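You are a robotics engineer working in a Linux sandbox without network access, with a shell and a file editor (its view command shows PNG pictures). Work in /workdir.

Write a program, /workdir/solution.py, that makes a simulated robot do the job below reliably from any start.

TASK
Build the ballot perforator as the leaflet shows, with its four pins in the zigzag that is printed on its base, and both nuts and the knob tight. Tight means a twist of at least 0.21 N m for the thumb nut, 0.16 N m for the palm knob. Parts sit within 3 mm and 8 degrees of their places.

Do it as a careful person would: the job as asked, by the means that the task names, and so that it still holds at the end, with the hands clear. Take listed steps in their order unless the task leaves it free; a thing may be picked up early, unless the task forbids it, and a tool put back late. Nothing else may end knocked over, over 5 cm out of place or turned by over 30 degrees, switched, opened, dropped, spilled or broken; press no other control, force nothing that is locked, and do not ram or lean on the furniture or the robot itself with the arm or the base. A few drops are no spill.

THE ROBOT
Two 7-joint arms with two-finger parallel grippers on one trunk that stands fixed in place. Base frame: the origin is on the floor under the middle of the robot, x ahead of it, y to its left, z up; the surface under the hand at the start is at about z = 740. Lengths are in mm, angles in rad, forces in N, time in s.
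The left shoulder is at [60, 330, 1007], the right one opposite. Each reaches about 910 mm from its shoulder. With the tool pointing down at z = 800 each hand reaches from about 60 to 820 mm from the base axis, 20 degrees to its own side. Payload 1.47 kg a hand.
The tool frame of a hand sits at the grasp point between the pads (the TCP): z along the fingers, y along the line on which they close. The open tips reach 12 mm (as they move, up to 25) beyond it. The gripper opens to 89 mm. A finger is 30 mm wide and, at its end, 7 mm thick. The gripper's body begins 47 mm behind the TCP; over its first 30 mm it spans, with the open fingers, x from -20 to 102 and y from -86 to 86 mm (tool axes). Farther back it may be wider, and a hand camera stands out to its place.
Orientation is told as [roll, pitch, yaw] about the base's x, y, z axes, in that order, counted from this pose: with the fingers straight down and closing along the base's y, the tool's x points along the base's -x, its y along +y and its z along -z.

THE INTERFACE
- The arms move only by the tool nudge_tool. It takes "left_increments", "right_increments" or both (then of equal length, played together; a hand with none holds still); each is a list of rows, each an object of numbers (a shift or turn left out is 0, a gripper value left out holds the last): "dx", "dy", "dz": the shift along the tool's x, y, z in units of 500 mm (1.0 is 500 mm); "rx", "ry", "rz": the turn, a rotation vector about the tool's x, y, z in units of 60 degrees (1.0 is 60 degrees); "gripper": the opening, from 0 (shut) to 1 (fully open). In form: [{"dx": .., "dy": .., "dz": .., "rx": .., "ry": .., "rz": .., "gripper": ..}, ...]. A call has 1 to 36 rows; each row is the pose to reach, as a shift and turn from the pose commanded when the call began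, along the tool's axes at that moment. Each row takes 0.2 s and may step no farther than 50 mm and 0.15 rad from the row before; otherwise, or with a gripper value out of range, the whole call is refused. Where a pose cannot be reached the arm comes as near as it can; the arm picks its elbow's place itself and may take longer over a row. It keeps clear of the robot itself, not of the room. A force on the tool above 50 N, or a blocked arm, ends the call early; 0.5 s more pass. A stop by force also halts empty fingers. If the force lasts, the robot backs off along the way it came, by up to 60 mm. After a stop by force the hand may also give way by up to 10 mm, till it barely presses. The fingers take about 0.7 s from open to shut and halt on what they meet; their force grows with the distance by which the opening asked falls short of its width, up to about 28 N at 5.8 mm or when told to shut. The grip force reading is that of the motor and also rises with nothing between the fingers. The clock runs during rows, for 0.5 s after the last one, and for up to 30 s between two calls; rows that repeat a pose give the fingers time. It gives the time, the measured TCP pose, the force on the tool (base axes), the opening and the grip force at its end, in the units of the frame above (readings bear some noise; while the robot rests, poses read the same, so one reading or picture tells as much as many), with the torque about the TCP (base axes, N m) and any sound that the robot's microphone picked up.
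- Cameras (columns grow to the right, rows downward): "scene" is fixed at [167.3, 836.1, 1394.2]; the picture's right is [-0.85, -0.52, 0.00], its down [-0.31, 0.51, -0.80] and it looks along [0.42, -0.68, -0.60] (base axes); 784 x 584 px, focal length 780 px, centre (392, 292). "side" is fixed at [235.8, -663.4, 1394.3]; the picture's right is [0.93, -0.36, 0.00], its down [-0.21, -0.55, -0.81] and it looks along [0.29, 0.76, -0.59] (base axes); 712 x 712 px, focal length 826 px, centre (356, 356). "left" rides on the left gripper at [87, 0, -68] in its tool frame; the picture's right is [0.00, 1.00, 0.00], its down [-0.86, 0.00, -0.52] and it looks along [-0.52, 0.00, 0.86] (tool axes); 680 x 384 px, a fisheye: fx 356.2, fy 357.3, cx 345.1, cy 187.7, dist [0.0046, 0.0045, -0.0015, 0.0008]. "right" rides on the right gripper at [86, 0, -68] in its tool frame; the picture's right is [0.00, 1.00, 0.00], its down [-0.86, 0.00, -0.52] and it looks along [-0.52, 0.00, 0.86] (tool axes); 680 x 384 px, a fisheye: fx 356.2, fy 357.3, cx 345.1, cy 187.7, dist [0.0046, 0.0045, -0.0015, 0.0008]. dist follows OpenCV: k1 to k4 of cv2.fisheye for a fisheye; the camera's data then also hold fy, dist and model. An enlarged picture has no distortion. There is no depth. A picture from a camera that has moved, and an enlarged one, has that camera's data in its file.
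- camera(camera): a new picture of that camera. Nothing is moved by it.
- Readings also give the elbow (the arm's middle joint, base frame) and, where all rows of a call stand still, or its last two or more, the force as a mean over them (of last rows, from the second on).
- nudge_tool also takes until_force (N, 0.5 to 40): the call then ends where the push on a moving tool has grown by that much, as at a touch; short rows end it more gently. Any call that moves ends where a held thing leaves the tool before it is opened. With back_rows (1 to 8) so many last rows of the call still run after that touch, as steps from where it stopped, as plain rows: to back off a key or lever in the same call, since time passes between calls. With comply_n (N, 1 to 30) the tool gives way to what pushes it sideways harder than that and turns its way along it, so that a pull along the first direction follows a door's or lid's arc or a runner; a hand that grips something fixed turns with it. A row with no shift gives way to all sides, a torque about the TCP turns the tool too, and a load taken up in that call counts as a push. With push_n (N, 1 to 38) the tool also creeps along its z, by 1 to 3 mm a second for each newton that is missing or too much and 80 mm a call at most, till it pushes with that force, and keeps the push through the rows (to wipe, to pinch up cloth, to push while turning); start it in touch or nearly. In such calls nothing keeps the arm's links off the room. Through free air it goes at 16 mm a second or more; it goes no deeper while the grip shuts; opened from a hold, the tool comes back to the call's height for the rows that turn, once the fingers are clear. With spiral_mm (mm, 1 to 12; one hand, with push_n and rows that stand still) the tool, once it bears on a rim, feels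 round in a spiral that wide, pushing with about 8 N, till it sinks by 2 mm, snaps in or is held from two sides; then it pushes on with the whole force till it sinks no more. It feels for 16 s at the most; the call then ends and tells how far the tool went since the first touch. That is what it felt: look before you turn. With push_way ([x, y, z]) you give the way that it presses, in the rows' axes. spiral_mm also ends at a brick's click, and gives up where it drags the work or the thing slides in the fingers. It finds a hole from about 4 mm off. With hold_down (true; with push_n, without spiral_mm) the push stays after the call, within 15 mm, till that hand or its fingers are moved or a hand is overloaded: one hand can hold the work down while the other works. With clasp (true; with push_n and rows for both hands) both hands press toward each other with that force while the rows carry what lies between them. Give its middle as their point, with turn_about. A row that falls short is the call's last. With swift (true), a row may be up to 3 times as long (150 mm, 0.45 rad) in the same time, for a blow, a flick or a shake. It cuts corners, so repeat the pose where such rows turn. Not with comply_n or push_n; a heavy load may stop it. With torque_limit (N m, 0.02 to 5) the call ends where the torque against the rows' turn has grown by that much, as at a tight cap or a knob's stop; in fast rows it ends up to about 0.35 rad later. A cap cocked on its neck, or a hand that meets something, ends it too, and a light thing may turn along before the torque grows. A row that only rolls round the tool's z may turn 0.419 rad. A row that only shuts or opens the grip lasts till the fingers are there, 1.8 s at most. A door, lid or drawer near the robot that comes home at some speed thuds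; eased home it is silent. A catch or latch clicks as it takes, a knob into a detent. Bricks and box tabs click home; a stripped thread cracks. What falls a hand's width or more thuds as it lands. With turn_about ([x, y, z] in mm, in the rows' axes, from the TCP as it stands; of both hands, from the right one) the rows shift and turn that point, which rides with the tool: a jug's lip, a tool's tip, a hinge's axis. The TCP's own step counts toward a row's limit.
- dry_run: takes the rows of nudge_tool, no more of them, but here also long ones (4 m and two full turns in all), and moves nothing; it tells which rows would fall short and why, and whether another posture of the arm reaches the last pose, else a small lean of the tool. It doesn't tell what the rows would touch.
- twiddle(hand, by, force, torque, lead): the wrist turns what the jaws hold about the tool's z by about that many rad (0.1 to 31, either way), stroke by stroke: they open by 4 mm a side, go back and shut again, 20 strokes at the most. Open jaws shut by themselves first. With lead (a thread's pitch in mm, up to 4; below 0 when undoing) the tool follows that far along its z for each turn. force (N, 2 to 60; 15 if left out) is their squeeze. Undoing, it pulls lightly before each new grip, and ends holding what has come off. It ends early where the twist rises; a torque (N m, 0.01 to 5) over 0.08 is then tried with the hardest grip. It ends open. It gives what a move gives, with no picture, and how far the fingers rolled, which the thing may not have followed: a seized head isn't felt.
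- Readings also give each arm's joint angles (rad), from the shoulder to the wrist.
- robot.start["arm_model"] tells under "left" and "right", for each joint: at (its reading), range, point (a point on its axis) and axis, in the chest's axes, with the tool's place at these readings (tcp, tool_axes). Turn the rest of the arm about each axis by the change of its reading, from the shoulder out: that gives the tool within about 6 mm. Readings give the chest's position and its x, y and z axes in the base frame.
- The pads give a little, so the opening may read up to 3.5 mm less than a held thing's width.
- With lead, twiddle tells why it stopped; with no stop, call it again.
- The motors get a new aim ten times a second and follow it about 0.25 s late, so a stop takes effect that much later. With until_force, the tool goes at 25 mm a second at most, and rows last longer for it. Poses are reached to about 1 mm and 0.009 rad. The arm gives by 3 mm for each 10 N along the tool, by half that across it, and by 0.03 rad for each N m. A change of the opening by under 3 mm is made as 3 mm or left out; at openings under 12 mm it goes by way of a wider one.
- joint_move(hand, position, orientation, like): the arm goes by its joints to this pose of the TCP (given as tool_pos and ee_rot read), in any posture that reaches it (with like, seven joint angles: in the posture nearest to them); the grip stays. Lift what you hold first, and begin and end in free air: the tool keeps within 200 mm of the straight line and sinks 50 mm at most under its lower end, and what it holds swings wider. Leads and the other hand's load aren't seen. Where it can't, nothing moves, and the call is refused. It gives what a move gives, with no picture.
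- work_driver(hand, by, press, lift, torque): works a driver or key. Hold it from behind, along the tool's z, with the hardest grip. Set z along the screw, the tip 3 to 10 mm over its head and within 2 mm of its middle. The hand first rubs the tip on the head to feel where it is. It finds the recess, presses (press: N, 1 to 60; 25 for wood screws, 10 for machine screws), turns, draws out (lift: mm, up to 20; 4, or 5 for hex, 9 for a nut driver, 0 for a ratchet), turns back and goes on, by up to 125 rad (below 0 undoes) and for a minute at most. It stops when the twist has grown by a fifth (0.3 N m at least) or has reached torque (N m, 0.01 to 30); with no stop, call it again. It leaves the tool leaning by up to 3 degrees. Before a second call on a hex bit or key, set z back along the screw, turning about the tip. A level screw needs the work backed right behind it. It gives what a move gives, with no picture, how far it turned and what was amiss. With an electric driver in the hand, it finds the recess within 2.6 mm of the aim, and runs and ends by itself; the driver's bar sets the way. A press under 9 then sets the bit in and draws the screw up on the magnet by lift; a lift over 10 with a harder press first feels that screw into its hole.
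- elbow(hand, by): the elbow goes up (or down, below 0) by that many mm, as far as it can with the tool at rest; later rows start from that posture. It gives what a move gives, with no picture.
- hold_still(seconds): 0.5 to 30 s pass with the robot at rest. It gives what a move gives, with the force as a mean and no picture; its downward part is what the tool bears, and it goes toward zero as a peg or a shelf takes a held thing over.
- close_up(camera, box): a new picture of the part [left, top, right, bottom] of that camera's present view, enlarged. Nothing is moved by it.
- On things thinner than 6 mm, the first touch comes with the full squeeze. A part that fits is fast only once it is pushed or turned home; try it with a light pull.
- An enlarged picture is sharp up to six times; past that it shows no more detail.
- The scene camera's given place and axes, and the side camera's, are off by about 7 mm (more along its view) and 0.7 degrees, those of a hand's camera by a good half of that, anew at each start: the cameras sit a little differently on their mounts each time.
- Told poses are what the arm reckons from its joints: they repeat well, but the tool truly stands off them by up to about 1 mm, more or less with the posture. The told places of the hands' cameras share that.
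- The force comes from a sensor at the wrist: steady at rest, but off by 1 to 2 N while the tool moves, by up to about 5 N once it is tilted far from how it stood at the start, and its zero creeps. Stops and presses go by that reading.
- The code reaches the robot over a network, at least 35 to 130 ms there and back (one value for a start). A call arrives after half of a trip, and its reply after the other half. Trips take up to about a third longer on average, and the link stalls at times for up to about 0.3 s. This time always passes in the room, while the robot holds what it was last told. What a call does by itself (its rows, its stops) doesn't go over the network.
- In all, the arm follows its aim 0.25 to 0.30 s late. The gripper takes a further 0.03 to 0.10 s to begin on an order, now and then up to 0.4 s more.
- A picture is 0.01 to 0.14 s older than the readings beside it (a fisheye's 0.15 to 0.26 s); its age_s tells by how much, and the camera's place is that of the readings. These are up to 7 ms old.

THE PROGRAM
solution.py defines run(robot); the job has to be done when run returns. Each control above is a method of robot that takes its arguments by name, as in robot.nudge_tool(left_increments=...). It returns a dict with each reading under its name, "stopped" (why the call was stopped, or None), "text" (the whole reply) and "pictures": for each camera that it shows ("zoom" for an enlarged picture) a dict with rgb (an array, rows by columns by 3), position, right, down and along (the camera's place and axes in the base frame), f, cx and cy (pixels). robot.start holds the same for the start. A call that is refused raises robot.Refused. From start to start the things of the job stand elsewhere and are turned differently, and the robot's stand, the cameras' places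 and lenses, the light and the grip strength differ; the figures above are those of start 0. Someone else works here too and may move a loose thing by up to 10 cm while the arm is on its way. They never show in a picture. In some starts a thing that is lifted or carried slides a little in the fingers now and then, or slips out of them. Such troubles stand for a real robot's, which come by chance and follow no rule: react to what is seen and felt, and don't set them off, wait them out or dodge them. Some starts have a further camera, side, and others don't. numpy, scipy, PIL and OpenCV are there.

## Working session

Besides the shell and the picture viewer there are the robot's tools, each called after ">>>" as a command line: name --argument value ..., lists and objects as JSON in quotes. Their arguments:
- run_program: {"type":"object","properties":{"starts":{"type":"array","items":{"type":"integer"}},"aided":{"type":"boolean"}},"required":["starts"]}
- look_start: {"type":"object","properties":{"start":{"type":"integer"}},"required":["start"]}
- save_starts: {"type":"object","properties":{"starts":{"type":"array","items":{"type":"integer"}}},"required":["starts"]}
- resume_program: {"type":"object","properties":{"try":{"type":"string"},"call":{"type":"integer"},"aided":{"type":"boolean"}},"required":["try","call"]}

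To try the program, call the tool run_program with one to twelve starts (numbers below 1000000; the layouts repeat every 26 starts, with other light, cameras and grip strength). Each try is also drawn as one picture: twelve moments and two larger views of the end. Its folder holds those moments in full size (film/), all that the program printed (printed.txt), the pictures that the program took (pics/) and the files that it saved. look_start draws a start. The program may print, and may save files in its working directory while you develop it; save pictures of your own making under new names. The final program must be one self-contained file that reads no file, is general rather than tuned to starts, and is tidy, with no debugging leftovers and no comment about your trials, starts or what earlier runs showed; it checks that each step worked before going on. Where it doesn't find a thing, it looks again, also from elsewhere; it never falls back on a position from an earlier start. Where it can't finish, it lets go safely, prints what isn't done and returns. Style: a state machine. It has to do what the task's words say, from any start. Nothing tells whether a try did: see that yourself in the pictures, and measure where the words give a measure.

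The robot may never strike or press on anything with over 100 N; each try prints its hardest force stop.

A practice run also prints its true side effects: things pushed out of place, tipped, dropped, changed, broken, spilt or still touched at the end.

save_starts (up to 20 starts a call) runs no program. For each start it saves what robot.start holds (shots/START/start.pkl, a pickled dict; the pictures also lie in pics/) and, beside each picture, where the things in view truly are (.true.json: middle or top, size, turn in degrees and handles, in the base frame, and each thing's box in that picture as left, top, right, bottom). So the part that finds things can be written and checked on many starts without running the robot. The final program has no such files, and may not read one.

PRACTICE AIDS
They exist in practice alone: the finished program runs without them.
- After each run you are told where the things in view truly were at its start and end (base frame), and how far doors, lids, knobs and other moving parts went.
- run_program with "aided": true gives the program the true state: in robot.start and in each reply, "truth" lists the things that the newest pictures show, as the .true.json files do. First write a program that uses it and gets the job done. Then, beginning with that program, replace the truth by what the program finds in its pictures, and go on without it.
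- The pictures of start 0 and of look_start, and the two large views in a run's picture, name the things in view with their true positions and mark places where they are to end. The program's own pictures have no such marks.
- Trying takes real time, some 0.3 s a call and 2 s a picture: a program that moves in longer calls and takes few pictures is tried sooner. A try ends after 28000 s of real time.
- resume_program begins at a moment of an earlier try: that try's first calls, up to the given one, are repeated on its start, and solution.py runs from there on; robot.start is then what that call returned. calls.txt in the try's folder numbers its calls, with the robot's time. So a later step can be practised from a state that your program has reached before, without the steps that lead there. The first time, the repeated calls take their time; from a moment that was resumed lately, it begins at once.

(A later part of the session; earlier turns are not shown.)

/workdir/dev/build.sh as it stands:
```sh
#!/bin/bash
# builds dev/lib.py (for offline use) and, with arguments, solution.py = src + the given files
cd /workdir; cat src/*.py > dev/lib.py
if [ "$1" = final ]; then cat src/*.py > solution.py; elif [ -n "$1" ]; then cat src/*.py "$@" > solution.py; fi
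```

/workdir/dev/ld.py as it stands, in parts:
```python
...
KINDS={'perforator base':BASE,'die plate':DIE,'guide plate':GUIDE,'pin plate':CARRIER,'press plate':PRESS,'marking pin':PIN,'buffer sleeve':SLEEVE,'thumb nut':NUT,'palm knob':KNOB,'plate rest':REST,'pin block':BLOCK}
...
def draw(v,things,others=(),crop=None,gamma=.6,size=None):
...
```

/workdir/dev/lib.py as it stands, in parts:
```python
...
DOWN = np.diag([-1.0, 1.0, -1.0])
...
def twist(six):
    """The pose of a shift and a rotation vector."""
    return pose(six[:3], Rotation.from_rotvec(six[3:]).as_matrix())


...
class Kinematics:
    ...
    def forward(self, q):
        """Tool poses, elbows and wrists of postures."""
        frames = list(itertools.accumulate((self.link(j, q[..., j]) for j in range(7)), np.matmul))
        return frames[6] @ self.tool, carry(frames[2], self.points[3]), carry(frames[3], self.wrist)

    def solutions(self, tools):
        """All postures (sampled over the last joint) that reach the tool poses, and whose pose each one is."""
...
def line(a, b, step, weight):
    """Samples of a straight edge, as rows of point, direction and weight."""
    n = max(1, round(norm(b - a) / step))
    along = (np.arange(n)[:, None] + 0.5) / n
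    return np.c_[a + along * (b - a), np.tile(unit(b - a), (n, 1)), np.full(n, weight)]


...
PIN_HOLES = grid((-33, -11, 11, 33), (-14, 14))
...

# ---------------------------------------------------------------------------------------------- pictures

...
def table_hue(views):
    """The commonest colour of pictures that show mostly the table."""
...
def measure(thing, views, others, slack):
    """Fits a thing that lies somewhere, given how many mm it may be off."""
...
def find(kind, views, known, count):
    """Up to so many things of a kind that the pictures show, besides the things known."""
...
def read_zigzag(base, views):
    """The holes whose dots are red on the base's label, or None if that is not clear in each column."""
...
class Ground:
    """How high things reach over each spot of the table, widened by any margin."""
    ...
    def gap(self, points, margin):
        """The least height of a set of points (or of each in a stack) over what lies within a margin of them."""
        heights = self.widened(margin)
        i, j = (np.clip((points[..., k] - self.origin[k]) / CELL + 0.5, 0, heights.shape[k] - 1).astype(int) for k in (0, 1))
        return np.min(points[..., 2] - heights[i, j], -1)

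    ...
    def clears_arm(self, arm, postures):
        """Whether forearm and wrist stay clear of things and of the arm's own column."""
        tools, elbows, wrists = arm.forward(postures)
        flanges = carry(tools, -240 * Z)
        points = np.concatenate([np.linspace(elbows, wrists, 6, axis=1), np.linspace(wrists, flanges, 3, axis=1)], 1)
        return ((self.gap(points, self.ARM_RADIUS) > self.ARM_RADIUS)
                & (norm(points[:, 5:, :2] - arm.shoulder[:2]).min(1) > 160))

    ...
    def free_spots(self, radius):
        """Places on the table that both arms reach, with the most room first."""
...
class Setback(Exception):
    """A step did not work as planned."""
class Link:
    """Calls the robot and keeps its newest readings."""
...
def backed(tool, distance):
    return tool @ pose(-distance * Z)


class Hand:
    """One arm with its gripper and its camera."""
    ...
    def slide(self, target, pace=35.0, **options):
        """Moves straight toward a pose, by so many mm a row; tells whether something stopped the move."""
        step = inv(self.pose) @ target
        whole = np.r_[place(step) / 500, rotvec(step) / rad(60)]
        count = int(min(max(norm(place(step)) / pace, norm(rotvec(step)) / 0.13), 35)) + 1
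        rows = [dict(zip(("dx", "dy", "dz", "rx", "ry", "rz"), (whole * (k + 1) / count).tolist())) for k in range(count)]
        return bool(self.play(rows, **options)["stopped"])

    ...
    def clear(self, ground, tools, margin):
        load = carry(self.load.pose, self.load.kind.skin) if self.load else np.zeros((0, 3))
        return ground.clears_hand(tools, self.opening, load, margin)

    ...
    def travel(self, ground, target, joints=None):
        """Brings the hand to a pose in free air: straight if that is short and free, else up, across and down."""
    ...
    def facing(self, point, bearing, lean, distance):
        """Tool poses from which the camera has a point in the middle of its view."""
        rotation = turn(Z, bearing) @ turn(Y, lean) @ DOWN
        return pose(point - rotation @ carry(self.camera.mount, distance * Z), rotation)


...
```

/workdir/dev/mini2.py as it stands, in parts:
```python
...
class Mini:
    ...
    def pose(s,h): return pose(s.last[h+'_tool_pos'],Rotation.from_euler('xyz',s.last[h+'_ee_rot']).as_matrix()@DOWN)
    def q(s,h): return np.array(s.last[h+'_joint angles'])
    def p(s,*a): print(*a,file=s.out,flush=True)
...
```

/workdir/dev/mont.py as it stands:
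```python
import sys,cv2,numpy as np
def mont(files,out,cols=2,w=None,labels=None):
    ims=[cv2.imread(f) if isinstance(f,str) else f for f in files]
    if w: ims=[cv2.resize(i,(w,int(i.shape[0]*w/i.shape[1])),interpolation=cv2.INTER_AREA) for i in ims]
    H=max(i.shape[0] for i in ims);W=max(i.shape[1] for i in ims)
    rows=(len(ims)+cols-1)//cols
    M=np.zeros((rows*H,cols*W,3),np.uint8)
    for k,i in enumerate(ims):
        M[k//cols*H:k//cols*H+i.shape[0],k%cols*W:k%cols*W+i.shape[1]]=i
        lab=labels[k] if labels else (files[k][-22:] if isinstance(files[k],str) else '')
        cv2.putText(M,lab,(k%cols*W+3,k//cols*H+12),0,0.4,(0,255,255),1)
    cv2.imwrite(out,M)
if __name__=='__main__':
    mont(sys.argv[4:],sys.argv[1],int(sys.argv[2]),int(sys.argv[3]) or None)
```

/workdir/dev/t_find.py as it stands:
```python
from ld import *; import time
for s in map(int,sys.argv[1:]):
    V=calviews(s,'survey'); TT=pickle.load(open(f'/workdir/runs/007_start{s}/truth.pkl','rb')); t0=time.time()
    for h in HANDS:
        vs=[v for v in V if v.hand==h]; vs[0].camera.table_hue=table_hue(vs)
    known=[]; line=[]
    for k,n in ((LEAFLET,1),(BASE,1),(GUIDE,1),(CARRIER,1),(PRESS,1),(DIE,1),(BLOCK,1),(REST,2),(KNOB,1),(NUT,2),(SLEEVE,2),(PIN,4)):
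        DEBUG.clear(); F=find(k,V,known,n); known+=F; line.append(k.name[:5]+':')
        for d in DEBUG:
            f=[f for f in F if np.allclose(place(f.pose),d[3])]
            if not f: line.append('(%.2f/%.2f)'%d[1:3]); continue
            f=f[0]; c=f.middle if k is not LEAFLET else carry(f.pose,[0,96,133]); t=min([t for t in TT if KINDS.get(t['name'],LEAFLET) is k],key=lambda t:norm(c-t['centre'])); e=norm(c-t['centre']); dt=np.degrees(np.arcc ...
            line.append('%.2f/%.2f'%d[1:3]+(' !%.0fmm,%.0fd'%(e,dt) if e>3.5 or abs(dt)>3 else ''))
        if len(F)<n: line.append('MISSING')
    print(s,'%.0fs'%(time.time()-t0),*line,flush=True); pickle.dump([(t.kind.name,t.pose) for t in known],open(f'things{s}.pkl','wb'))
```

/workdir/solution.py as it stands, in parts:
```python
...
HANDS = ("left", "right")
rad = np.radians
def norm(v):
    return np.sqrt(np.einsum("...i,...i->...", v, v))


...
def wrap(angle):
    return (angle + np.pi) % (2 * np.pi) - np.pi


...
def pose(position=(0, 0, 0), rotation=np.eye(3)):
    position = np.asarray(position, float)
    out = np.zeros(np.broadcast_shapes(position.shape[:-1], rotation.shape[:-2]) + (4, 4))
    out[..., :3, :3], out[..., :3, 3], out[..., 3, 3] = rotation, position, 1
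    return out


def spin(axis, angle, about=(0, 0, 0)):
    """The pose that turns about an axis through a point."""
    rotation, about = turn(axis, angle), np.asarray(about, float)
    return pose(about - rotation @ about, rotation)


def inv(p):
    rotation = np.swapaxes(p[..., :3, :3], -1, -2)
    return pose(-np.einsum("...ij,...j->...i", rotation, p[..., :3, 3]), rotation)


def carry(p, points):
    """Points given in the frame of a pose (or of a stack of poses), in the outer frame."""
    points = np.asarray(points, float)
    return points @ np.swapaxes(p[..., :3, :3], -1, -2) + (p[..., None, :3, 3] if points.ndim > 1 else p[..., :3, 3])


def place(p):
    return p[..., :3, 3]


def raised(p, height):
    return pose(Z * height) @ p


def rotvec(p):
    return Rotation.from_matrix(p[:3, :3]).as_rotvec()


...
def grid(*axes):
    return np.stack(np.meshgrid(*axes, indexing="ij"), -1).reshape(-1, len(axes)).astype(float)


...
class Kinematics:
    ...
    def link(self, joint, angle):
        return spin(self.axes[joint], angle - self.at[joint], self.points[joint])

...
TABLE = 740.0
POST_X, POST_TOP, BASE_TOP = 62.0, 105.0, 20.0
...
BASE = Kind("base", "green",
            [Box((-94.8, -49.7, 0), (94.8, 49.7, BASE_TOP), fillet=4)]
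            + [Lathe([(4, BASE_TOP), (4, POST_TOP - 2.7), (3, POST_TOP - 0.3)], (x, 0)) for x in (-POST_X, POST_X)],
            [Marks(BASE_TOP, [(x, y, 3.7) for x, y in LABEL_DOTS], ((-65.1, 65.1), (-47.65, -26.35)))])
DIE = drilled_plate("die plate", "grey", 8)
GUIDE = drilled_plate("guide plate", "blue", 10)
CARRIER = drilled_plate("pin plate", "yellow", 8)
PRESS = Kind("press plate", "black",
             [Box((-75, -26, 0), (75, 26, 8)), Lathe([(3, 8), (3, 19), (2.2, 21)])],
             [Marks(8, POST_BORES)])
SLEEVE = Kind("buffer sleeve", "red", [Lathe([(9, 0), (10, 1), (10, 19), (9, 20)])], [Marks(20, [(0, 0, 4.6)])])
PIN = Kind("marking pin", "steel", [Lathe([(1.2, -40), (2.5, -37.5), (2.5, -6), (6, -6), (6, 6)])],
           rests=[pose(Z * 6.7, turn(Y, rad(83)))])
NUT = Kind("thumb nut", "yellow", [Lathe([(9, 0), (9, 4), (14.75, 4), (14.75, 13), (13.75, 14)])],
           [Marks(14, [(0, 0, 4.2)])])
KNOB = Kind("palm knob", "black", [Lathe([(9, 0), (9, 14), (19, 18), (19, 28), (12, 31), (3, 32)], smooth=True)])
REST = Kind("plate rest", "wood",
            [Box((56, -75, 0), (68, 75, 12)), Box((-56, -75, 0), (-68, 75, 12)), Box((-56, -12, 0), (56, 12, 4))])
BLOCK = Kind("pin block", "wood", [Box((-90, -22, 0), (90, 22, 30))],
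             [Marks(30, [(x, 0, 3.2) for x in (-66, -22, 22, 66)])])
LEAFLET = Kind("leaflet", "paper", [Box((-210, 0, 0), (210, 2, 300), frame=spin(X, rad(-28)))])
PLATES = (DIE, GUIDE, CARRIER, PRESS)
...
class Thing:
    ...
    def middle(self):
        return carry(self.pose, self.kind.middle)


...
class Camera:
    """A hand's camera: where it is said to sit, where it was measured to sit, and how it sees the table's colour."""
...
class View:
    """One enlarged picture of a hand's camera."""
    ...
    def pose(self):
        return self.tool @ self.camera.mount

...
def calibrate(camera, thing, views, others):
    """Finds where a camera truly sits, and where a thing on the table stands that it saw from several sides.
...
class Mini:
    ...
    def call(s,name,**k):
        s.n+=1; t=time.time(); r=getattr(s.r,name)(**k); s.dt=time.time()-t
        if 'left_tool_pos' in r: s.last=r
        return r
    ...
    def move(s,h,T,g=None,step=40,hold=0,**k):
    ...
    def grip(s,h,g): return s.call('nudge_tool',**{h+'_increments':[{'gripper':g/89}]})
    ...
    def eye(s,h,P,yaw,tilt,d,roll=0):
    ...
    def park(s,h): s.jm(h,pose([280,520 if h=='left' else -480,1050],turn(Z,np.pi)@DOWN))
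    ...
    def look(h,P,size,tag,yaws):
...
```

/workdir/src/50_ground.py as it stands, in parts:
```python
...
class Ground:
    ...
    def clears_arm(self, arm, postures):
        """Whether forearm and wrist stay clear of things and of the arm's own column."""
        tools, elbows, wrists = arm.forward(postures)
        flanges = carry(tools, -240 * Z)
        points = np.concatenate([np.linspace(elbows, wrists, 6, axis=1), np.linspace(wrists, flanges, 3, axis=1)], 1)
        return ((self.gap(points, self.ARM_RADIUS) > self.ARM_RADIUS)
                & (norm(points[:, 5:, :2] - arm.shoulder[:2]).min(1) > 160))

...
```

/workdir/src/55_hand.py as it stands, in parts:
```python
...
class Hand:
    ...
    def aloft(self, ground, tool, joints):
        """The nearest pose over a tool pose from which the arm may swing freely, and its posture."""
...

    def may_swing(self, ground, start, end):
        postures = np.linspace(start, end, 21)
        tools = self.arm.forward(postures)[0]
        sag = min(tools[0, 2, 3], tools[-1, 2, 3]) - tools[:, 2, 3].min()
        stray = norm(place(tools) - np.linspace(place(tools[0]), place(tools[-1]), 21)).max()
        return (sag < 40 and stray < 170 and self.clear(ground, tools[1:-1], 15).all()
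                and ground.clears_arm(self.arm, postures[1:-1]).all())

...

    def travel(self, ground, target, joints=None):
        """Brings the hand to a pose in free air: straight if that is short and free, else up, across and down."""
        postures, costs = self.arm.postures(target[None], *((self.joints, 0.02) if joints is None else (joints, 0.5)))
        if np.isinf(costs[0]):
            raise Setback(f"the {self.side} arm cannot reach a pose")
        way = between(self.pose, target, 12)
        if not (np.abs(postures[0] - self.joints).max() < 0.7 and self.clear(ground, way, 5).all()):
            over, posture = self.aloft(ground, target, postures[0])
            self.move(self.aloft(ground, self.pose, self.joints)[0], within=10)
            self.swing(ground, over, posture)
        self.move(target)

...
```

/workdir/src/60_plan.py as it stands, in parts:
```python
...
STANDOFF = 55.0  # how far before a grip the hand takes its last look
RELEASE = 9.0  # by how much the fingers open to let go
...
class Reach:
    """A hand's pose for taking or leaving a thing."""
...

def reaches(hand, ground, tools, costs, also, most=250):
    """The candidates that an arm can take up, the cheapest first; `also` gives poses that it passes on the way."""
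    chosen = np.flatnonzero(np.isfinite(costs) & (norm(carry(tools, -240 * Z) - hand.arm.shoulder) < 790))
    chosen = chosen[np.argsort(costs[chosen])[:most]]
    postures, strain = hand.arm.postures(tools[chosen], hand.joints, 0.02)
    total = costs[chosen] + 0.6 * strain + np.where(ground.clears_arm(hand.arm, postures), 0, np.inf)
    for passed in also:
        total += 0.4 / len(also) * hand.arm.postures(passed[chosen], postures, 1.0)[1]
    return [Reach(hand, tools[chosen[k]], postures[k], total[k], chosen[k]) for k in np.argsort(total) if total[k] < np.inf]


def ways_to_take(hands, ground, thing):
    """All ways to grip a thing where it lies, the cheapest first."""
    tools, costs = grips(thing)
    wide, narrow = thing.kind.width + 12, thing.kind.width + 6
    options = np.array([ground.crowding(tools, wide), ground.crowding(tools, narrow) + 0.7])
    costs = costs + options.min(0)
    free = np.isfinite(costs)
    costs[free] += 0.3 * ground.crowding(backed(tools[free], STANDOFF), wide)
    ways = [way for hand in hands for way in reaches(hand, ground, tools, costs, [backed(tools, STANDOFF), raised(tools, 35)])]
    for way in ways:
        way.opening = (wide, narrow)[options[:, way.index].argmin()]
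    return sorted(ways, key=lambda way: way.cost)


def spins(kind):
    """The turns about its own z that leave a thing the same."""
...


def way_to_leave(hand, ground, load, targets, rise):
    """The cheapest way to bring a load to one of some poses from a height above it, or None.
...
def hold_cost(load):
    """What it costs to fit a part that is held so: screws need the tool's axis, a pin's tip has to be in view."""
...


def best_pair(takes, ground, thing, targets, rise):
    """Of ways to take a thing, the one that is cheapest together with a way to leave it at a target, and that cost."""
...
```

```bash
cd /workdir; python - <<'EOF'
p='src/60_plan.py'; s=open(p).read()
i=s.index("def reaches("); j=s.index("def ways_to_take")
s=s[:i]+'''def reaches(hand, ground, tools, costs, also=()):
    """The cheaper candidates that an arm can take up, the cheapest first; `also` lists poses passed on the way."""
    order = np.flatnonzero(np.isfinite(costs) & (norm(carry(tools, -240 * Z) - hand.arm.shoulder) < 770))
    order, found = order[np.argsort(costs[order])], []
    for chosen in np.array_split(order, len(order) // 200 + 1):
        postures, strain = hand.arm.postures(tools[chosen], hand.joints, 0.02)
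        fine = np.isfinite(strain) & ground.clears_arm(hand.arm, postures)
        chosen, postures, total = chosen[fine], postures[fine], (costs[chosen] + 0.6 * strain)[fine]
        for passed in also:
            total += 0.4 / len(also) * hand.arm.postures(passed[chosen], postures, 1.0)[1]
        found += [Reach(hand, tools[k], q, cost, k) for k, q, cost in zip(chosen, postures, total) if cost < np.inf]
        if len(found) > 100:
            break
    return sorted(found, key=lambda reach: reach.cost)


'''+s[j:]
s+='''def viewpoint(hands, ground, thing, distance, bearing=None, lean=0.2):
    """A pose from which a camera sees a thing well, if possible with the tool at a bearing and lean."""
    bearings, leans, distances = grid(rad(np.arange(0, 360, 20)), rad(np.arange(-20, 61, 10)), distance + np.array([0, 50, 110])).T
    costs = 2 * np.abs(leans - lean) + (distances - distance) / 60
    if bearing is not None:
        costs += 2 * np.abs(wrap(bearings - bearing))
    ways = []
    for hand in hands:
        tools = np.array([hand.facing(thing.middle, *row) for row in zip(bearings, leans, distances)])
        sight = np.linspace(thing.middle + 12 * Z, carry(tools, place(hand.camera.mount)), 40, axis=1)
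        hidden = Ground([other for other in ground.things if other is not thing]).gap(sight, 3) < 0
        ways += reaches(hand, ground, tools, costs + 3 * hidden + np.where(hand.clear(ground, tools, 19), 0, np.inf))[:1]
    if not ways:
        raise Setback(f"no camera can be brought to the {thing.kind.name}")
    return min(ways, key=lambda way: way.cost)


'''
open(p,'w').write(s)
EOF
cat > src/70_job.py <<'EOF'
# ---------------------------------------------------------------------------------------------- the job

KIT = {LEAFLET: 1, BASE: 1, GUIDE: 1, CARRIER: 1, PRESS: 1, DIE: 1, BLOCK: 1, REST: 2, KNOB: 1, NUT: 2, SLEEVE: 2, PIN: 4}
SURVEY = {"left": ((430, 540), (600, 540), (770, 540), (760, 340), (600, 340), (430, 340), (430, 140), (600, 140), (750, 140)),
          "right": ((430, -270), (600, -270), (780, -270), (770, -60), (600, -60), (430, -60))}


@dataclass(eq=False)
class Seat:
    """Where a part belongs, in the base's frame, and how far above that it meets its post or hole."""
    kind: Kind
    at: tuple
    lead_in: float


def leaflet_order(zigzag):
    def on_posts(kind, height, places=(0,)):
        return [Seat(kind, (x, 0, height), POST_TOP - height) for x in places]

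    both = (-POST_X, POST_X)
    return (on_posts(DIE, 20) + on_posts(GUIDE, 28) + on_posts(SLEEVE, 38, both) + on_posts(CARRIER, 58)
            + [Seat(PIN, (x, y, 72), 34) for x, y in zigzag]
            + on_posts(PRESS, 78) + on_posts(NUT, 86, both) + [Seat(KNOB, (0, 0, 86), 13)])


class Job:
    """The state machine: each state is a method that does one step, checks it and returns the next state."""

    def __init__(self, robot):
        self.link = Link(robot)
        self.hands = [Hand(self.link, side) for side in HANDS]
        self.hand = self.hands[0]
        self.things, self.base = [], None  # what stands on the table, apart from the parts that are fitted
        self.open_seats, self.filled = [], []
        self.part = self.seat = self.take = None

    def run(self):
        state = self.survey
        while state:
            print(state.__name__)
            state = state()

    def seated(self, seat):
        return Thing(seat.kind, self.base.pose @ pose(seat.at))

    def around(self, *left_out):
        return [thing for thing in self.things if thing not in left_out] + [
            self.seated(seat) for seat in self.filled if seat not in left_out]

    def use(self, hand):
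        """Makes a hand the working one, with the other out of its way."""
        for other in self.hands:
            if other is not hand:
                other.park(Ground(self.around()))
        self.hand = hand

    def go(self, reach, tool=None):
        self.use(reach.hand)
        self.hand.travel(Ground(self.around()), reach.tool if tool is None else tool, reach.joints)

    def sweep(self, bearing=np.pi):
        views = []
        for hand in self.hands:
            self.use(hand)
            for x, y in SURVEY[hand.side]:
                hand.travel(Ground(self.around()), hand.facing(np.array([x, y, TABLE]), bearing, rad(31), 350))
                views.append(hand.look())
        return views

    def survey(self):
        views = self.sweep()
        for hand in self.hands:
            hand.camera.table_hue = table_hue([view for view in views if view.camera is hand.camera])
        for kind in (LEAFLET, BASE):
            self.things += find(kind, views, self.things, 1)
        self.base = self.things[-1]
        close = []
        for hand in self.hands[::-1]:
            for bearing, lean, distance in ((1.2, 0.3, 270), (2.6, -0.1, 250), (3.7, 0.55, 290), (5.1, 0.1, 260)):
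                self.go(viewpoint([hand], Ground(self.things), self.base, distance, bearing, lean))
                close.append(hand.look(carry(self.base.pose, BASE.hull), 15))
            print(calibrate(hand.camera, self.base, close[-4:], []))
        self.open_seats = leaflet_order(read_zigzag(self.base, close))
        self.things = [self.base]
        for kind, count in KIT.items():
            self.things += find(kind, views, self.things, count - (kind is BASE))
        return self.choose

    def targets(self, kind):
        seats = list(itertools.takewhile(lambda seat: seat.kind is kind, self.open_seats))
        return seats, np.concatenate([self.seated(seat).pose @ spins(kind) for seat in seats]), seats[0].lead_in + 30

    def plan(self, part, hands):
        """The best way to take a part, and its cost with what has to follow."""
        ground = Ground(self.around(part))
        takes = ways_to_take(hands, ground, part)
        take, cost = best_pair(takes, ground, part, *self.targets(part.kind)[1:])
        if takes and cost > takes[0].cost + 3.5:
            return takes[0], takes[0].cost + 3.5
        return take, cost

    def choose(self):
        if not self.open_seats:
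            return self.finish
        parts = [thing for thing in self.things if thing.kind is self.open_seats[0].kind]
        self.part, self.take, _ = min(((part, *self.plan(part, self.hands)) for part in parts), key=lambda row: row[2])
        return self.approach if self.take else self.finish

    def approach(self):
        part = self.part
        self.use(self.take.hand)
        self.hand.grip(part.kind.width + 12)
        self.go(self.take, backed(self.take.tool, STANDOFF))
        view = self.hand.look(carry(part.pose, part.kind.hull), 15)
        part.pose, quality = measure(part, [view], self.around(part), 3)
        take, _ = self.plan(part, [self.hand])
        step, self.take = inv(self.take.tool) @ take.tool, take
        return self.pick if norm(place(step)) < 25 and norm(rotvec(step)) < 0.3 else self.approach

    def pick(self):
        hand, part, tool = self.hand, self.part, self.take.tool
        hand.grip(self.take.opening)
        hand.move(backed(tool, 30), within=1.5)
        hand.move(backed(tool, 25), within=0.4)
        print('stop', hand.slide(backed(tool, 4), 5, until_force=6))
        print('stop', hand.slide(tool, 1, until_force=4))
        hand.grip(0)
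        hand.load = Thing(part.kind, inv(hand.pose) @ part.pose)
        self.things.remove(part)
        hand.move(raised(hand.pose, 35), 12)
        return self.inspect

    def feel_load(self):
        hand = self.hand
        held = hand.held
        view = hand.look(carry(held.pose, held.kind.hull), 8)
        where, quality = fit(Thing(held.kind, view.tool @ hand.load.pose), [view], [], 5, (1.5, 1, 1.5, 1.5, 3, 1.5), view.tool[:3, :3])
        hand.load.pose = inv(view.tool) @ where
        return quality

    def inspect(self):
        self.feel_load()
        hand = self.hand
        seats, targets, rise = self.targets(hand.load.kind)
        self.leave = way_to_leave(hand, Ground(self.around()), hand.load, targets, rise)
        if self.leave is None or self.leave.cost + hold_cost(hand.load) > 5:
            return self.set_down
        self.seat = seats[self.leave.index // len(spins(hand.load.kind))]
        return self.align

    def set_down(self):
        hand, ground, kind = self.hand, Ground(self.around()), self.hand.load.kind
        for spot in ground.free_spots(kind.size / 2)[:60:6]:
            targets = pose((*spot, TABLE)) @ spin(Z, rad(np.arange(0, 360, 15))) @ kind.rests[0]
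            if kind is PIN:
                targets = (targets[:, None] @ spins(PIN)).reshape(-1, 4, 4)
            leave = way_to_leave(hand, ground, hand.load, targets, 50)
            if leave:
                break
        self.go(leave, raised(leave.tool, 50))
        hand.move(raised(leave.tool, 6))
        hand.slide(raised(leave.tool, -3), 1, until_force=3)
        self.things.append(hand.held)
        self.let_go(50)
        return self.choose

    def let_go(self, rise):
        hand = self.hand
        hand.grip(hand.load.kind.width + RELEASE)
        hand.load = None
        hand.move(raised(hand.pose, rise), 20)

    def sight_base(self, kind):
        """Measures where the assembly stands, by the plate that a kind of part goes into or else by the base."""
        seat = next((seat for seat in self.filled if seat.kind is {PIN: CARRIER, KNOB: PRESS}.get(kind)), None)
        anchor = self.seated(seat) if seat else self.base
        view = self.hand.look(carry(anchor.pose, anchor.kind.hull), 10)
        others = self.around(seat, anchor) + ([self.hand.held] if self.hand.load else [])
        where, quality = fit(anchor, [view], others, 6, (2, 2, 1, 0.15, 0.15, 1))
        self.base.pose = where @ inv(anchor.pose) @ self.base.pose
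        return quality

    def align(self):
        hand, seat, kind = self.hand, self.seat, self.seat.kind
        self.aim = inv(self.base.pose) @ self.leave.tool @ hand.load.pose
        self.short = self.aim[2, 3] - seat.at[2]
        hover = raised(self.leave.tool, seat.lead_in - self.short + 30)
        if kind in PLATES:
            tools = pose(np.array([[-100.0], [100], [-75], [75]]) * self.base.pose[:3, 1]) @ hover
            ground = Ground(self.around())
            self.go(reaches(hand, ground, tools, np.array([0, 1, 1, 2]) + np.where(hand.clear(ground, tools, 11), 0, np.inf))[0])
        else:
            self.go(self.leave, hover)
        self.sight_base(kind)
        self.go(self.leave, self.tool_at(seat.lead_in + 15))
        self.feel_load()
        return self.insert

    def tool_at(self, height):
        """The tool's pose that has the held part so high over its seat."""
        return self.base.pose @ raised(self.aim, height - self.short) @ inv(self.hand.load.pose)

    def height(self):
        return (inv(self.seated(self.seat).pose) @ self.hand.held.pose)[2, 3]

    def insert(self):
        hand, seat = self.hand, self.seat
        hand.move(self.tool_at(seat.lead_in + 4), 10, within=0.3)
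        screw = seat.kind in (NUT, KNOB)
        stopped = hand.slide(self.tool_at(seat.lead_in - 10), 1.0, until_force=5)
        print('entered', seat.lead_in - self.height(), stopped)
        if screw:
            return self.tighten
        if stopped:
            return None
        stopped = hand.slide(self.tool_at(self.short + 3), 4.0, until_force=10)
        print('height', self.height(), stopped)
        stopped = hand.slide(self.tool_at(self.short - 2), 1.0, until_force=4)
        print('height', self.height(), stopped)
        self.let_go(seat.lead_in + 30)
        return self.verify

    def tighten(self):
        hand = self.hand
        for by in (2, 4, 6, 12, 20, 20):
            reply = self.link.call("twiddle", hand=hand.side, by=by, lead=2.5, torque=0.3)
            print('height', self.height())
            t = Thing(self.seat.kind, raised(self.seated(self.seat).pose, self.height()))
            load, hand.load = hand.load, None
            where, q = fit(t, [hand.look(carry(t.pose, t.kind.hull), 15)], self.around(), 12, (.5, .5, 5, 0, 0, 0))
            hand.load = load
            print('seen height', (inv(self.seated(self.seat).pose) @ where)[:3, 3])
            if 'twist' in reply['text']:
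                break
        self.let_go(50)
        return self.verify

    def verify(self):
        part = self.seated(self.seat)
        view = self.hand.look(carry(part.pose, part.kind.hull), 15)
        where, quality = fit(part, [view], self.around(), 6, (1, 1, 2, 0.5, 0.5, 0.5))
        self.open_seats.remove(self.seat)
        self.filled.append(self.seat)
        return self.choose

    def finish(self):
        self.use(None)


def run(robot):
    Job(robot).run()
EOF
cat > dev/dbg.py <<'EOF'


# ======================= development wrapper (not part of the final program)
import builtins, pickle, traceback, sys
np.set_printoptions(precision=2, suppress=True, linewidth=200)
_out = open('log.txt', 'w'); _n = [0]; _fits = []
def print(*a): builtins.print('#%d' % _n[0], *a, file=_out, flush=True)
_call = Link.call
def _logged(self, name, **k):
    _n[0] += 1; h = k.get('hand') or k.get('camera') or ('left' if 'left_increments' in k else 'right')
    rows = k.get(h + '_increments'); o = {a: b for a, b in k.items() if a not in ('hand', 'camera', 'position', 'orientation', 'like', 'box') and 'incr' not in a}
    try: r = _call(self, name, **k)
    except Setback as e: print('   REFUSED', name, e); raise
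    if name != 'close_up':
        extra = [l for l in r['text'].split('\n') if l and not l.startswith(('left', 'right', 'chest', 'time'))]
        print('   ', h[0], name[:5], len(rows) if rows else '', o or '', 'p', *r[h + '_tool_pos'], 'F', *r[h + '_wrist_force'], 'w', r[h + '_grip_width'], r[h + '_grasp_force'], r['stopped'] or '', *extra)
    return r
Link.call = _logged
_look = Hand.look
def _look2(self, *a, **k):
    v = _look(self, *a, **k); v.n = _n[0]; v.close = bool(a)
    cv2.imwrite('my%04d.jpg' % v.n, v.rgb[:, :, ::-1], [cv2.IMWRITE_JPEG_QUALITY, 97, cv2.IMWRITE_JPEG_SAMPLING_FACTOR, cv2.IMWRITE_JPEG_SAMPLING_FACTOR_444])
    _views[v.n] = dict(f=v.f, cx=v.centre[0] + .5, cy=v.centre[1] + .5, tool=v.tool, hand=self.side, w=self.load.kind.width if self.load else self.opening, close=v.close)
    return v
Hand.look = _look2; _views = {}
_fit = fit
def fit(thing, views, others, reach, spread, axes=np.eye(3)):
    where, q = _fit(thing, views, others, reach, spread, axes)
    if len(views) == 1 and views[0].close and sys._getframe(1).f_code.co_name != 'calibrate':
        F = pose(thing.middle, axes); D = inv(F) @ where @ inv(thing.pose) @ F
        print('  fit', thing.kind.name, 'q %.2f' % q, place(D), np.degrees(rotvec(D)))
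        _fits.append(dict(n=views[0].n, kind=thing.kind.name, start=thing.pose, pose=where, q=q, others=[(o.kind.name, o.pose) for o in others if o is not thing], args=(reach, spread, axes)))
    return where, q
def run(robot):
    job = Job(robot); t0 = time.time()
    try: job.run()
    except Exception: print(traceback.format_exc()); builtins.print(traceback.format_exc()[-200:])
    pickle.dump(dict(views=_views, fits=_fits, cams={h.side: (h.camera.told, h.camera.mount, h.camera.table_hue) for h in job.hands}, first=_first,
                     things=[(t.kind.name, t.pose) for t in job.around()]), open('dbg.pkl', 'wb'))
    builtins.print('filled', len(job.filled), 'real %.0f cpu %.0f' % (time.time() - t0, time.process_time()))
_first = []; _choose = Job.choose
def choose(self):
    if not _first: _first.extend((t.kind.name, t.pose) for t in self.things); print('found', len(_first))
    r = _choose(self)
    if self.take and self.open_seats: print('PART', self.part.kind.name, self.part.middle.round(), self.take.hand.side, 'cost %.1f' % self.take.cost, 'pitch/roll', np.degrees(np.arcsin(self.take.tool[2, :2])).round())
    return r
Job.choose = choose
EOF
cat > dev/dv.py <<'EOF'
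"""offline helpers for runs made with dev/dbg.py;  CLI: dv.py run n1 n2 ... -> v/a.png with fit overlays"""
from ld import *
ALL={k.name:k for k in [*KINDS.values(),LEAFLET]}
class Run:
    def __init__(s,run):
        s.dir=sorted(glob.glob(f'/workdir/runs/{run}' if '_' in str(run) else f'/workdir/runs/*_start{run}'))[-1]; s.d=pickle.load(open(s.dir+'/dbg.pkl','rb')); s.cams={h:Camera(*c) for h,c in s.d['cams'].items()}; s.fits=s.d['fits']
    def view(s,n):
        z=dict(s.d['views'][n],rgb=cv2.imread(f'{s.dir}/my{n:04d}.jpg')[:,:,::-1].copy()); return View(z,s.cams[z['hand']],z['tool'],z['w'])
    def things(s,l): return [Thing(ALL[n],p) for n,p in l if n in ALL]
    def pic(s,n,crop=False):
        v=s.view(n); F=[f for f in s.fits if f['n']==n]
        if not F: return draw(v,[])
        best={}
        for f in sorted(F,key=lambda f:f['q']): best[f['kind']]=f
        T=[Thing(ALL[f['kind']],f['pose']) for f in best.values()]
        return draw(v,T,s.things(F[-1]['others']),crop=T[0] if crop else None)
if __name__=='__main__':
    r=Run(sys.argv[1]); N=list(map(int,sys.argv[2:])); c=min(len(N),4 if len(N)>6 else 3)
    mont([r.pic(n) for n in N],'/workdir/v/a.png',c,min(600,1500//c),[str(n) for n in N])
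EOF
dev/build.sh dev/dbg.py; python -c "import ast;ast.parse(open('solution.py').read())"
```

```text
(no output)
```

>>> run_program --starts '[11,0]'

```text
start 11: the program ran to its end; ended at 17 s after 11 calls; force stops 0; side effects: none; picture: runs/009_start11/film.png
truly, at the start (base frame, mm): perforator base middle [495.0, 205.0, 792.0], turned -85.0 degrees; die plate middle [610.0, 568.0, 756.0], turned 46.0 degrees; guide plate middle [535.0, 408.0, 752.0], turned -14.0 degrees; pin plate middle [725.0, -214.0, 744.0], turned -16.0 degrees; press plate middle [461.0, 6.0, 750.0], turned -12.0 degrees; marking pin middle [653.0, 96.0, 745.0], turned 66.0 degrees; marking pin middle [603.0, 250.0, 745.0], turned -2.0 degrees; marking pin middle [591.0, 131.0, 745.0], turned 27.0 degrees; marking pin middle [755.0, 465.0, 745.0], turned 121.0 degrees; buffer sleeve middle [668.0, 212.0, 750.0], turned 62.0 degrees; buffer sleeve middle [749.0, 406.0, 750.0], turned 15.0 degrees; thumb nut middle [703.0, -13.0, 747.0], turned 59.0 degrees; thumb nut middle [811.0, -58.0, 747.0], turned -29.0 degrees; palm knob middle [779.0, 46.0, 756.0], turned -68.0 degrees; plate rest middle [592.0, 497.0, 746.0], turned -127.0 degrees; plate rest middle [588.0, -28.0, 746.0], turned -93.0 degrees
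truly, at the end (base frame, mm): perforator base middle [495.0, 205.0, 792.0], turned -85.0 degrees; die plate middle [610.0, 568.0, 756.0], turned 46.0 degrees; guide plate middle [535.0, 408.0, 752.0], turned -14.0 degrees; pin plate middle [725.0, -214.0, 744.0], turned -16.0 degrees; press plate middle [461.0, 6.0, 750.0], turned -12.0 degrees; marking pin middle [653.0, 96.0, 745.0], turned 66.0 degrees; marking pin middle [603.0, 250.0, 745.0], turned -2.0 degrees; marking pin middle [591.0, 131.0, 745.0], turned 27.0 degrees; marking pin middle [755.0, 465.0, 745.0], turned 121.0 degrees; buffer sleeve middle [668.0, 212.0, 750.0], turned 62.0 degrees; buffer sleeve middle [749.0, 406.0, 750.0], turned 15.0 degrees; thumb nut middle [703.0, -13.0, 747.0], turned 59.0 degrees; thumb nut middle [811.0, -58.0, 747.0], turned -29.0 degrees; palm knob middle [779.0, 46.0, 756.0], turned -68.0 degrees; plate rest middle [592.0, 497.0, 746.0], turned -127.0 degrees; pin block middle [730.0, 240.0, 755.0], turned -90.0 degrees
    ~~~~~~~~~~^^^^^^^^^^^^^^^^^^^^^^^^^^^^^
  File "solution.py", line 962, in aloft
    raise Setback(f"the {self.side} hand has no free way up")
<run_path>.Setback: the left hand has no free way up

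filled 0 real 16 cpu 1

start 0: the program ran to its end; ended at 19 s after 12 calls; force stops 0; side effects: none; picture: runs/009_start0/film.png
truly, at the start (base frame, mm): perforator base middle [625.0, 168.0, 792.0], turned -88.0 degrees; die plate middle [465.0, 421.0, 753.0], turned 75.0 degrees; guide plate middle [689.0, 344.0, 751.0], turned 170.0 degrees; pin plate middle [459.0, -66.0, 744.0], turned -91.0 degrees; press plate middle [668.0, -157.0, 762.0], turned 83.0 degrees; marking pin middle [524.0, 60.0, 745.0], turned -33.0 degrees; marking pin middle [488.0, 134.0, 745.0], turned -59.0 degrees; marking pin middle [444.0, 215.0, 745.0], turned -90.0 degrees; marking pin middle [638.0, -291.0, 745.0], turned -136.0 degrees; buffer sleeve middle [503.0, 186.0, 750.0], turned -67.0 degrees; buffer sleeve middle [725.0, 503.0, 750.0], turned 179.0 degrees; thumb nut middle [750.0, 15.0, 747.0], turned 88.0 degrees; thumb nut middle [716.0, -38.0, 747.0], turned 148.0 degrees; palm knob middle [782.0, -123.0, 756.0], turned -147.0 degrees; plate rest middle [600.0, -97.0, 746.0], turned -92.0 degrees; plate rest middle [551.0, 401.0, 746.0], turned -97.0 degrees
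truly, at the end (base frame, mm): perforator base middle [625.0, 168.0, 792.0], turned -88.0 degrees; die plate middle [465.0, 421.0, 753.0], turned 75.0 degrees; guide plate middle [689.0, 344.0, 751.0], turned 170.0 degrees; pin plate middle [459.0, -66.0, 744.0], turned -91.0 degrees; press plate middle [668.0, -157.0, 762.0], turned 83.0 degrees; marking pin middle [524.0, 60.0, 745.0], turned -33.0 degrees; marking pin middle [488.0, 134.0, 745.0], turned -59.0 degrees; marking pin middle [444.0, 215.0, 745.0], turned -90.0 degrees; marking pin middle [638.0, -291.0, 745.0], turned -136.0 degrees; buffer sleeve middle [503.0, 186.0, 750.0], turned -67.0 degrees; buffer sleeve middle [725.0, 503.0, 750.0], turned 179.0 degrees; thumb nut middle [750.0, 15.0, 747.0], turned 88.0 degrees; thumb nut middle [716.0, -38.0, 747.0], turned 148.0 degrees; palm knob middle [782.0, -123.0, 756.0], turned -147.0 degrees; plate rest middle [551.0, 401.0, 746.0], turned -97.0 degrees; pin block middle [730.0, 140.0, 755.0], turned -90.0 degrees
    ~~~~~~~~~~^^^^^^^^^^^^^^^^^^^^^^^^^^^^^
  File "solution.py", line 962, in aloft
    raise Setback(f"the {self.side} hand has no free way up")
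<run_path>.Setback: the left hand has no free way up

filled 0 real 17 cpu 1
```

```bash
cd /workdir; python - <<'EOF'
p='src/50_ground.py'; s=open(p).read()
s=s.replace('''        return ((self.gap(points, self.ARM_RADIUS) > self.ARM_RADIUS)
                & (norm(points[:, 5:, :2] - arm.shoulder[:2]).min(1) > 160))''','''        column = norm(np.maximum(points[:, 5:] - arm.shoulder, (-np.inf, -np.inf, 0))).min(1)
        return (self.gap(points, self.ARM_RADIUS) > self.ARM_RADIUS) & (column > 160)''')
open(p,'w').write(s)
EOF
cat > dev/mock.py <<'EOF'
"""kinematic mock with perfect perception: mock.py START...  (uses things{S}.pkl)"""
from ld import *; import time,types,traceback,builtins
ALL={k.name:k for k in [*KINDS.values(),LEAFLET]}
class Mock:
    class Refused(Exception): pass
    def __init__(s,n):
        s.start=pickle.load(open(f'/workdir/shots/{n}/start.pkl','rb')); s.r={k:v for k,v in s.start.items() if k!='pictures'}; s.r.update(stopped=None,text=''); s.n=0
        s.H={h:Hand(types.SimpleNamespace(robot=s,readings=s.r),h) for h in HANDS}; s.T=[Thing(ALL[k],p) for k,p in pickle.load(open(f'/workdir/dev/things{n}.pkl','rb'))]; s.held={}; s.notes=[]
    def put(s,h,T,q=None):
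        H=s.H[h]; Q,_=H.arm.solutions(T[None]); Q=Q[((Q>H.arm.limits[:,0])&(Q<H.arm.limits[:,1])).all(1)]
        if not len(Q): s.notes.append('unreachable row'); return
        q=Q[norm(Q-(H.joints if q is None else q)).argmin()]
        s.r[h+'_tool_pos']=place(T).tolist(); s.r[h+'_ee_rot']=Rotation.from_matrix(T[:3,:3]@DOWN).as_euler('xyz').tolist(); s.r[h+'_joint angles']=q.tolist()
        if h in s.held: s.held[h][0].pose=T@s.held[h][1]
    def done(s,**k): s.n+=1; assert s.n<1500,'too many calls'; return dict(s.r,**k)
    def nudge_tool(s,left_increments=None,right_increments=None,**k):
        h='left' if left_increments else 'right'; rows=left_increments or right_increments; row=rows[-1]; H=s.H[h]; T0=H.pose
        for r in rows[len(rows)//2:][:1]+[row]: s.put(h,T0@twist(np.array([r.get(a,0) for a in ('dx','dy','dz','rx','ry','rz')])*np.r_[[500]*3,[np.pi/3]*3]))
        if 'gripper' in row:
            w=row['gripper']*89
            if w==0:
                c=carry(H.pose,18*Z); t=min((t for t in s.T if t.kind.width),key=lambda t:norm(carry(t.pose,t.kind.waist*Z)-c))
                if norm(carry(t.pose,t.kind.waist*Z)-c)<45 and H.opening>t.kind.width: s.held[h]=(t,inv(H.pose)@t.pose); w=t.kind.width-1.5
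            else: s.held.pop(h,None)
            s.r[h+'_grip_width']=w
        return s.done()
    def joint_move(s,hand,position,orientation,like): s.put(hand,pose(position,Rotation.from_euler('xyz',orientation).as_matrix()@DOWN),np.array(like)); return s.done()
    def hold_still(s,**k): return s.done()
    def twiddle(s,hand,**k):
        if hand in s.held: s.put(hand,raised(s.H[hand].pose,826-s.held[hand][0].pose[2,3])); s.held.pop(hand)
        return s.done(text='the twist reached the torque')
    def close_up(s,camera,box):
        C=s.H[camera].pose@s.H[camera].camera.told; s.n+=1
        return dict(pictures=dict(zoom=dict(rgb=np.zeros((8,8,3),np.uint8),f=500,cx=4,cy=4,position=place(C),right=C[:3,0],down=C[:3,1],along=C[:3,2])))
def simulate(n,verbose=False,change=None):
    m=Mock(n); log=[]
    if change: change(m)
    def fit(thing,views,others,reach,spread,axes=None):
        t=min((t for t in m.T if t.kind is thing.kind),key=lambda t:norm(t.middle-thing.middle))
        if norm(t.middle-thing.middle)>25: return thing.pose,0.1
        S=t.pose@(spins(t.kind) if t.kind is not BASE else np.eye(4)[None]); return S[np.argmax([np.trace(inv(thing.pose)@x) for x in S])],0.8
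    lib.fit=fit; lib.table_hue=lambda v:0; lib.calibrate=lambda *a:np.full(4,.2); lib.read_zigzag=lambda *a:PIN_HOLES[[1,2,5,6]]
    lib.find=lambda kind,views,known,count,*a:[Thing(kind,t.pose) for t in m.T if t.kind is kind and not any(k.kind is kind and norm((k.middle-t.middle)[:2])<8 for k in known)][:count]
    lib.time=types.SimpleNamespace(sleep=lambda t:0); lib.print=lambda *a:log.append(' '.join(map(str,a)))
    job=lib.Job(m); m.job=job; t0=time.time(); err=''
    try: job.run()
    except Exception: err=traceback.format_exc()[-(900 if verbose else 330):]
    if verbose: builtins.print(*log[-40:],sep=' | ')
    builtins.print(n,'filled',len(job.filled),'calls',m.n,'%.0fs'%(time.time()-t0),'relays',sum('set_down' in l for l in log),set(m.notes) or '',err,flush=True)
if __name__=='__main__':
    for n in sys.argv[1:]: simulate(int(n),len(sys.argv)==2)
EOF
cat > dev/par.sh <<'EOF'
#!/bin/bash
# par.sh script.py items... : runs the script on two cores
cd /workdir/dev; export OMP_NUM_THREADS=1 OPENBLAS_NUM_THREADS=1; s=$1; shift; a=("$@"); n=$(( (${#a[@]}+1)/2 ))
python $s "${a[@]:0:$n}" > /tmp/a.txt 2>&1 & python $s "${a[@]:$n}" > /tmp/b.txt 2>&1; wait; cat /tmp/a.txt /tmp/b.txt
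EOF
chmod +x dev/par.sh; dev/build.sh dev/dbg.py; dev/par.sh mock.py 0 5 11 9
```

```text
0 filled 13 calls 443 46s relays 4  
5 filled 8 calls 278 27s relays 1  
11 filled 5 calls 188 22s relays 0  ^^^^^^^^^^^^^^^^^^^^^^^^^^^^^^^^^^^^^^^
  File "/workdir/dev/lib.py", line 1001, in travel
    self.swing(ground, over, posture)
    ~~~~~~~~~~^^^^^^^^^^^^^^^^^^^^^^^
  File "/workdir/dev/lib.py", line 984, in swing
    raise Setback(f"the {self.side} arm has no free way across")
lib.Setback: the left arm has no free way across

9 filled 7 calls 220 24s relays 0  ^^^^^^^^^^^^^^^^^^^^^^^^^^^^^^^^^^^^^^^
  File "/workdir/dev/lib.py", line 1001, in travel
    self.swing(ground, over, posture)
    ~~~~~~~~~~^^^^^^^^^^^^^^^^^^^^^^^
  File "/workdir/dev/lib.py", line 984, in swing
    raise Setback(f"the {self.side} arm has no free way across")
lib.Setback: the left arm has no free way across
```

```bash
cd /workdir; python - <<'EOF'
p='src/55_hand.py'; s=open(p).read()
i=s.index("    def may_swing("); j=s.index("    def travel(")
s=s[:i]+'''    def joint_move(self, joints):
        """Goes to a posture, in stretches that are short enough for the tool to keep near a straight line."""
        tools = self.arm.forward(np.linspace(self.joints, joints, 11))[0]
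        stray = place(tools) - np.linspace(place(tools[0]), place(tools[-1]), 11)
        stretches = int(np.sqrt(max(norm(stray).max() / 110, -stray[:, 2].min() / 25))) + 1
        for posture in np.linspace(self.joints, joints, stretches + 1)[1:]:
            tool = self.arm.forward(posture)[0]
            angles = Rotation.from_matrix(tool[:3, :3] @ DOWN).as_euler("xyz")
            if self.link.call("joint_move", hand=self.side, position=place(tool).tolist(), orientation=angles.tolist(),
                              like=posture.tolist())["stopped"]:
                raise Setback(f"the {self.side} arm was stopped on its way")

    def swing(self, ground, joints):
        """Goes by the joints to a posture aloft, with the arm raised meanwhile if the direct way is not free."""
        for shoulder, elbow in sorted(grid((0, -0.2, -0.45, -0.8), (0, -0.3, 0.3, -0.7)), key=norm):
            stops = np.linspace(self.joints, joints, 7)[[0, 1, 5, 6]]
            stops[1:3] += (0, shoulder, 0, elbow, 0, 0, 0)
            postures = np.concatenate([np.linspace(a, b, n)[1:] for a, b, n in zip(stops, stops[1:], (6, 17, 6))])[:-1]
            if (np.all((postures > self.arm.limits[:, 0]) & (postures < self.arm.limits[:, 1]))
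                    and ground.clears_arm(self.arm, postures).all()
                    and self.clear(ground, self.arm.forward(postures)[0], 15).all()):
                for stop in stops[1:] if shoulder or elbow else [joints]:
                    self.joint_move(stop)
                return
        raise Setback(f"the {self.side} arm has no free way across")

'''+s[j:]
s=s.replace('''            over, posture = self.aloft(ground, target, postures[0])
''','''            posture = self.aloft(ground, target, postures[0])[1]
''').replace("self.swing(ground, over, posture)","self.swing(ground, posture)")
open(p,'w').write(s)
EOF
dev/build.sh dev/dbg.py; dev/par.sh mock.py 11 9 | cut -c1-300 | grep -v '|'
```

```text
11 filled 13 calls 433 43s relays 2  
9 filled 8 calls 278 27s relays 1  
```

>>> run_program --starts '[0]'

```text
start 0: the program ran to its end; ended at 176 s after 104 calls; force stops 0; side effects: none; picture: runs/010_start0/film.png
truly, at the start (base frame, mm): perforator base middle [625.0, 168.0, 792.0], turned -88.0 degrees; die plate middle [465.0, 421.0, 753.0], turned 75.0 degrees; guide plate middle [689.0, 344.0, 751.0], turned 170.0 degrees; pin plate middle [459.0, -66.0, 744.0], turned -91.0 degrees; press plate middle [668.0, -157.0, 762.0], turned 83.0 degrees; marking pin middle [524.0, 60.0, 745.0], turned -33.0 degrees; marking pin middle [488.0, 134.0, 745.0], turned -59.0 degrees; marking pin middle [444.0, 215.0, 745.0], turned -90.0 degrees; marking pin middle [638.0, -291.0, 745.0], turned -136.0 degrees; buffer sleeve middle [503.0, 186.0, 750.0], turned -67.0 degrees; buffer sleeve middle [725.0, 503.0, 750.0], turned 179.0 degrees; thumb nut middle [750.0, 15.0, 747.0], turned 88.0 degrees; thumb nut middle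 [716.0, -38.0, 747.0], turned 148.0 degrees; palm knob middle [782.0, -123.0, 756.0], turned -147.0 degrees; plate rest middle [600.0, -97.0, 746.0], turned -92.0 degrees; plate rest middle [551.0, 401.0, 746.0], turned -97.0 degrees
truly, at the end (base frame, mm): perforator base middle [625.0, 168.0, 792.0], turned -88.0 degrees; die plate middle [625.0, 168.0, 824.0], turned 92.0 degrees; guide plate middle [482.0, 171.0, 748.0], turned 96.0 degrees; pin plate middle [459.0, -66.0, 744.0], turned -91.0 degrees; press plate middle [668.0, -157.0, 762.0], turned 83.0 degrees; marking pin middle [524.0, 60.0, 745.0], turned -33.0 degrees; marking pin middle [461.0, 143.0, 745.0], turned 113.0 degrees; marking pin middle [444.0, 213.0, 745.0], turned -91.0 degrees; marking pin middle [638.0, -291.0, 745.0], turned -136.0 degrees; buffer sleeve middle [528.0, 209.0, 750.0], turned 96.0 degrees; buffer sleeve middle [725.0, 503.0, 750.0], turned 179.0 degrees; thumb nut middle [750.0, 15.0, 747.0], turned 88.0 degrees; thumb nut middle [716.0, -38.0, 747.0], turned 148.0 degrees; palm knob middle [782.0, -123.0, 756.0], turned -147.0 degrees; pin block middle [730.0, 140.0, 755.0], turned -90.0 degrees; plate rest middle [551.0, 401.0, 746.0], turned -98.0 degrees
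elf.move(target)
    ~~~~~~~~~^^^^^^^^
  File "solution.py", line 943, in move
    raise Setback(f"the {self.side} arm was stopped on its way")
<run_path>.Setback: the left arm was stopped on its way

filled 1 real 198 cpu 42
```

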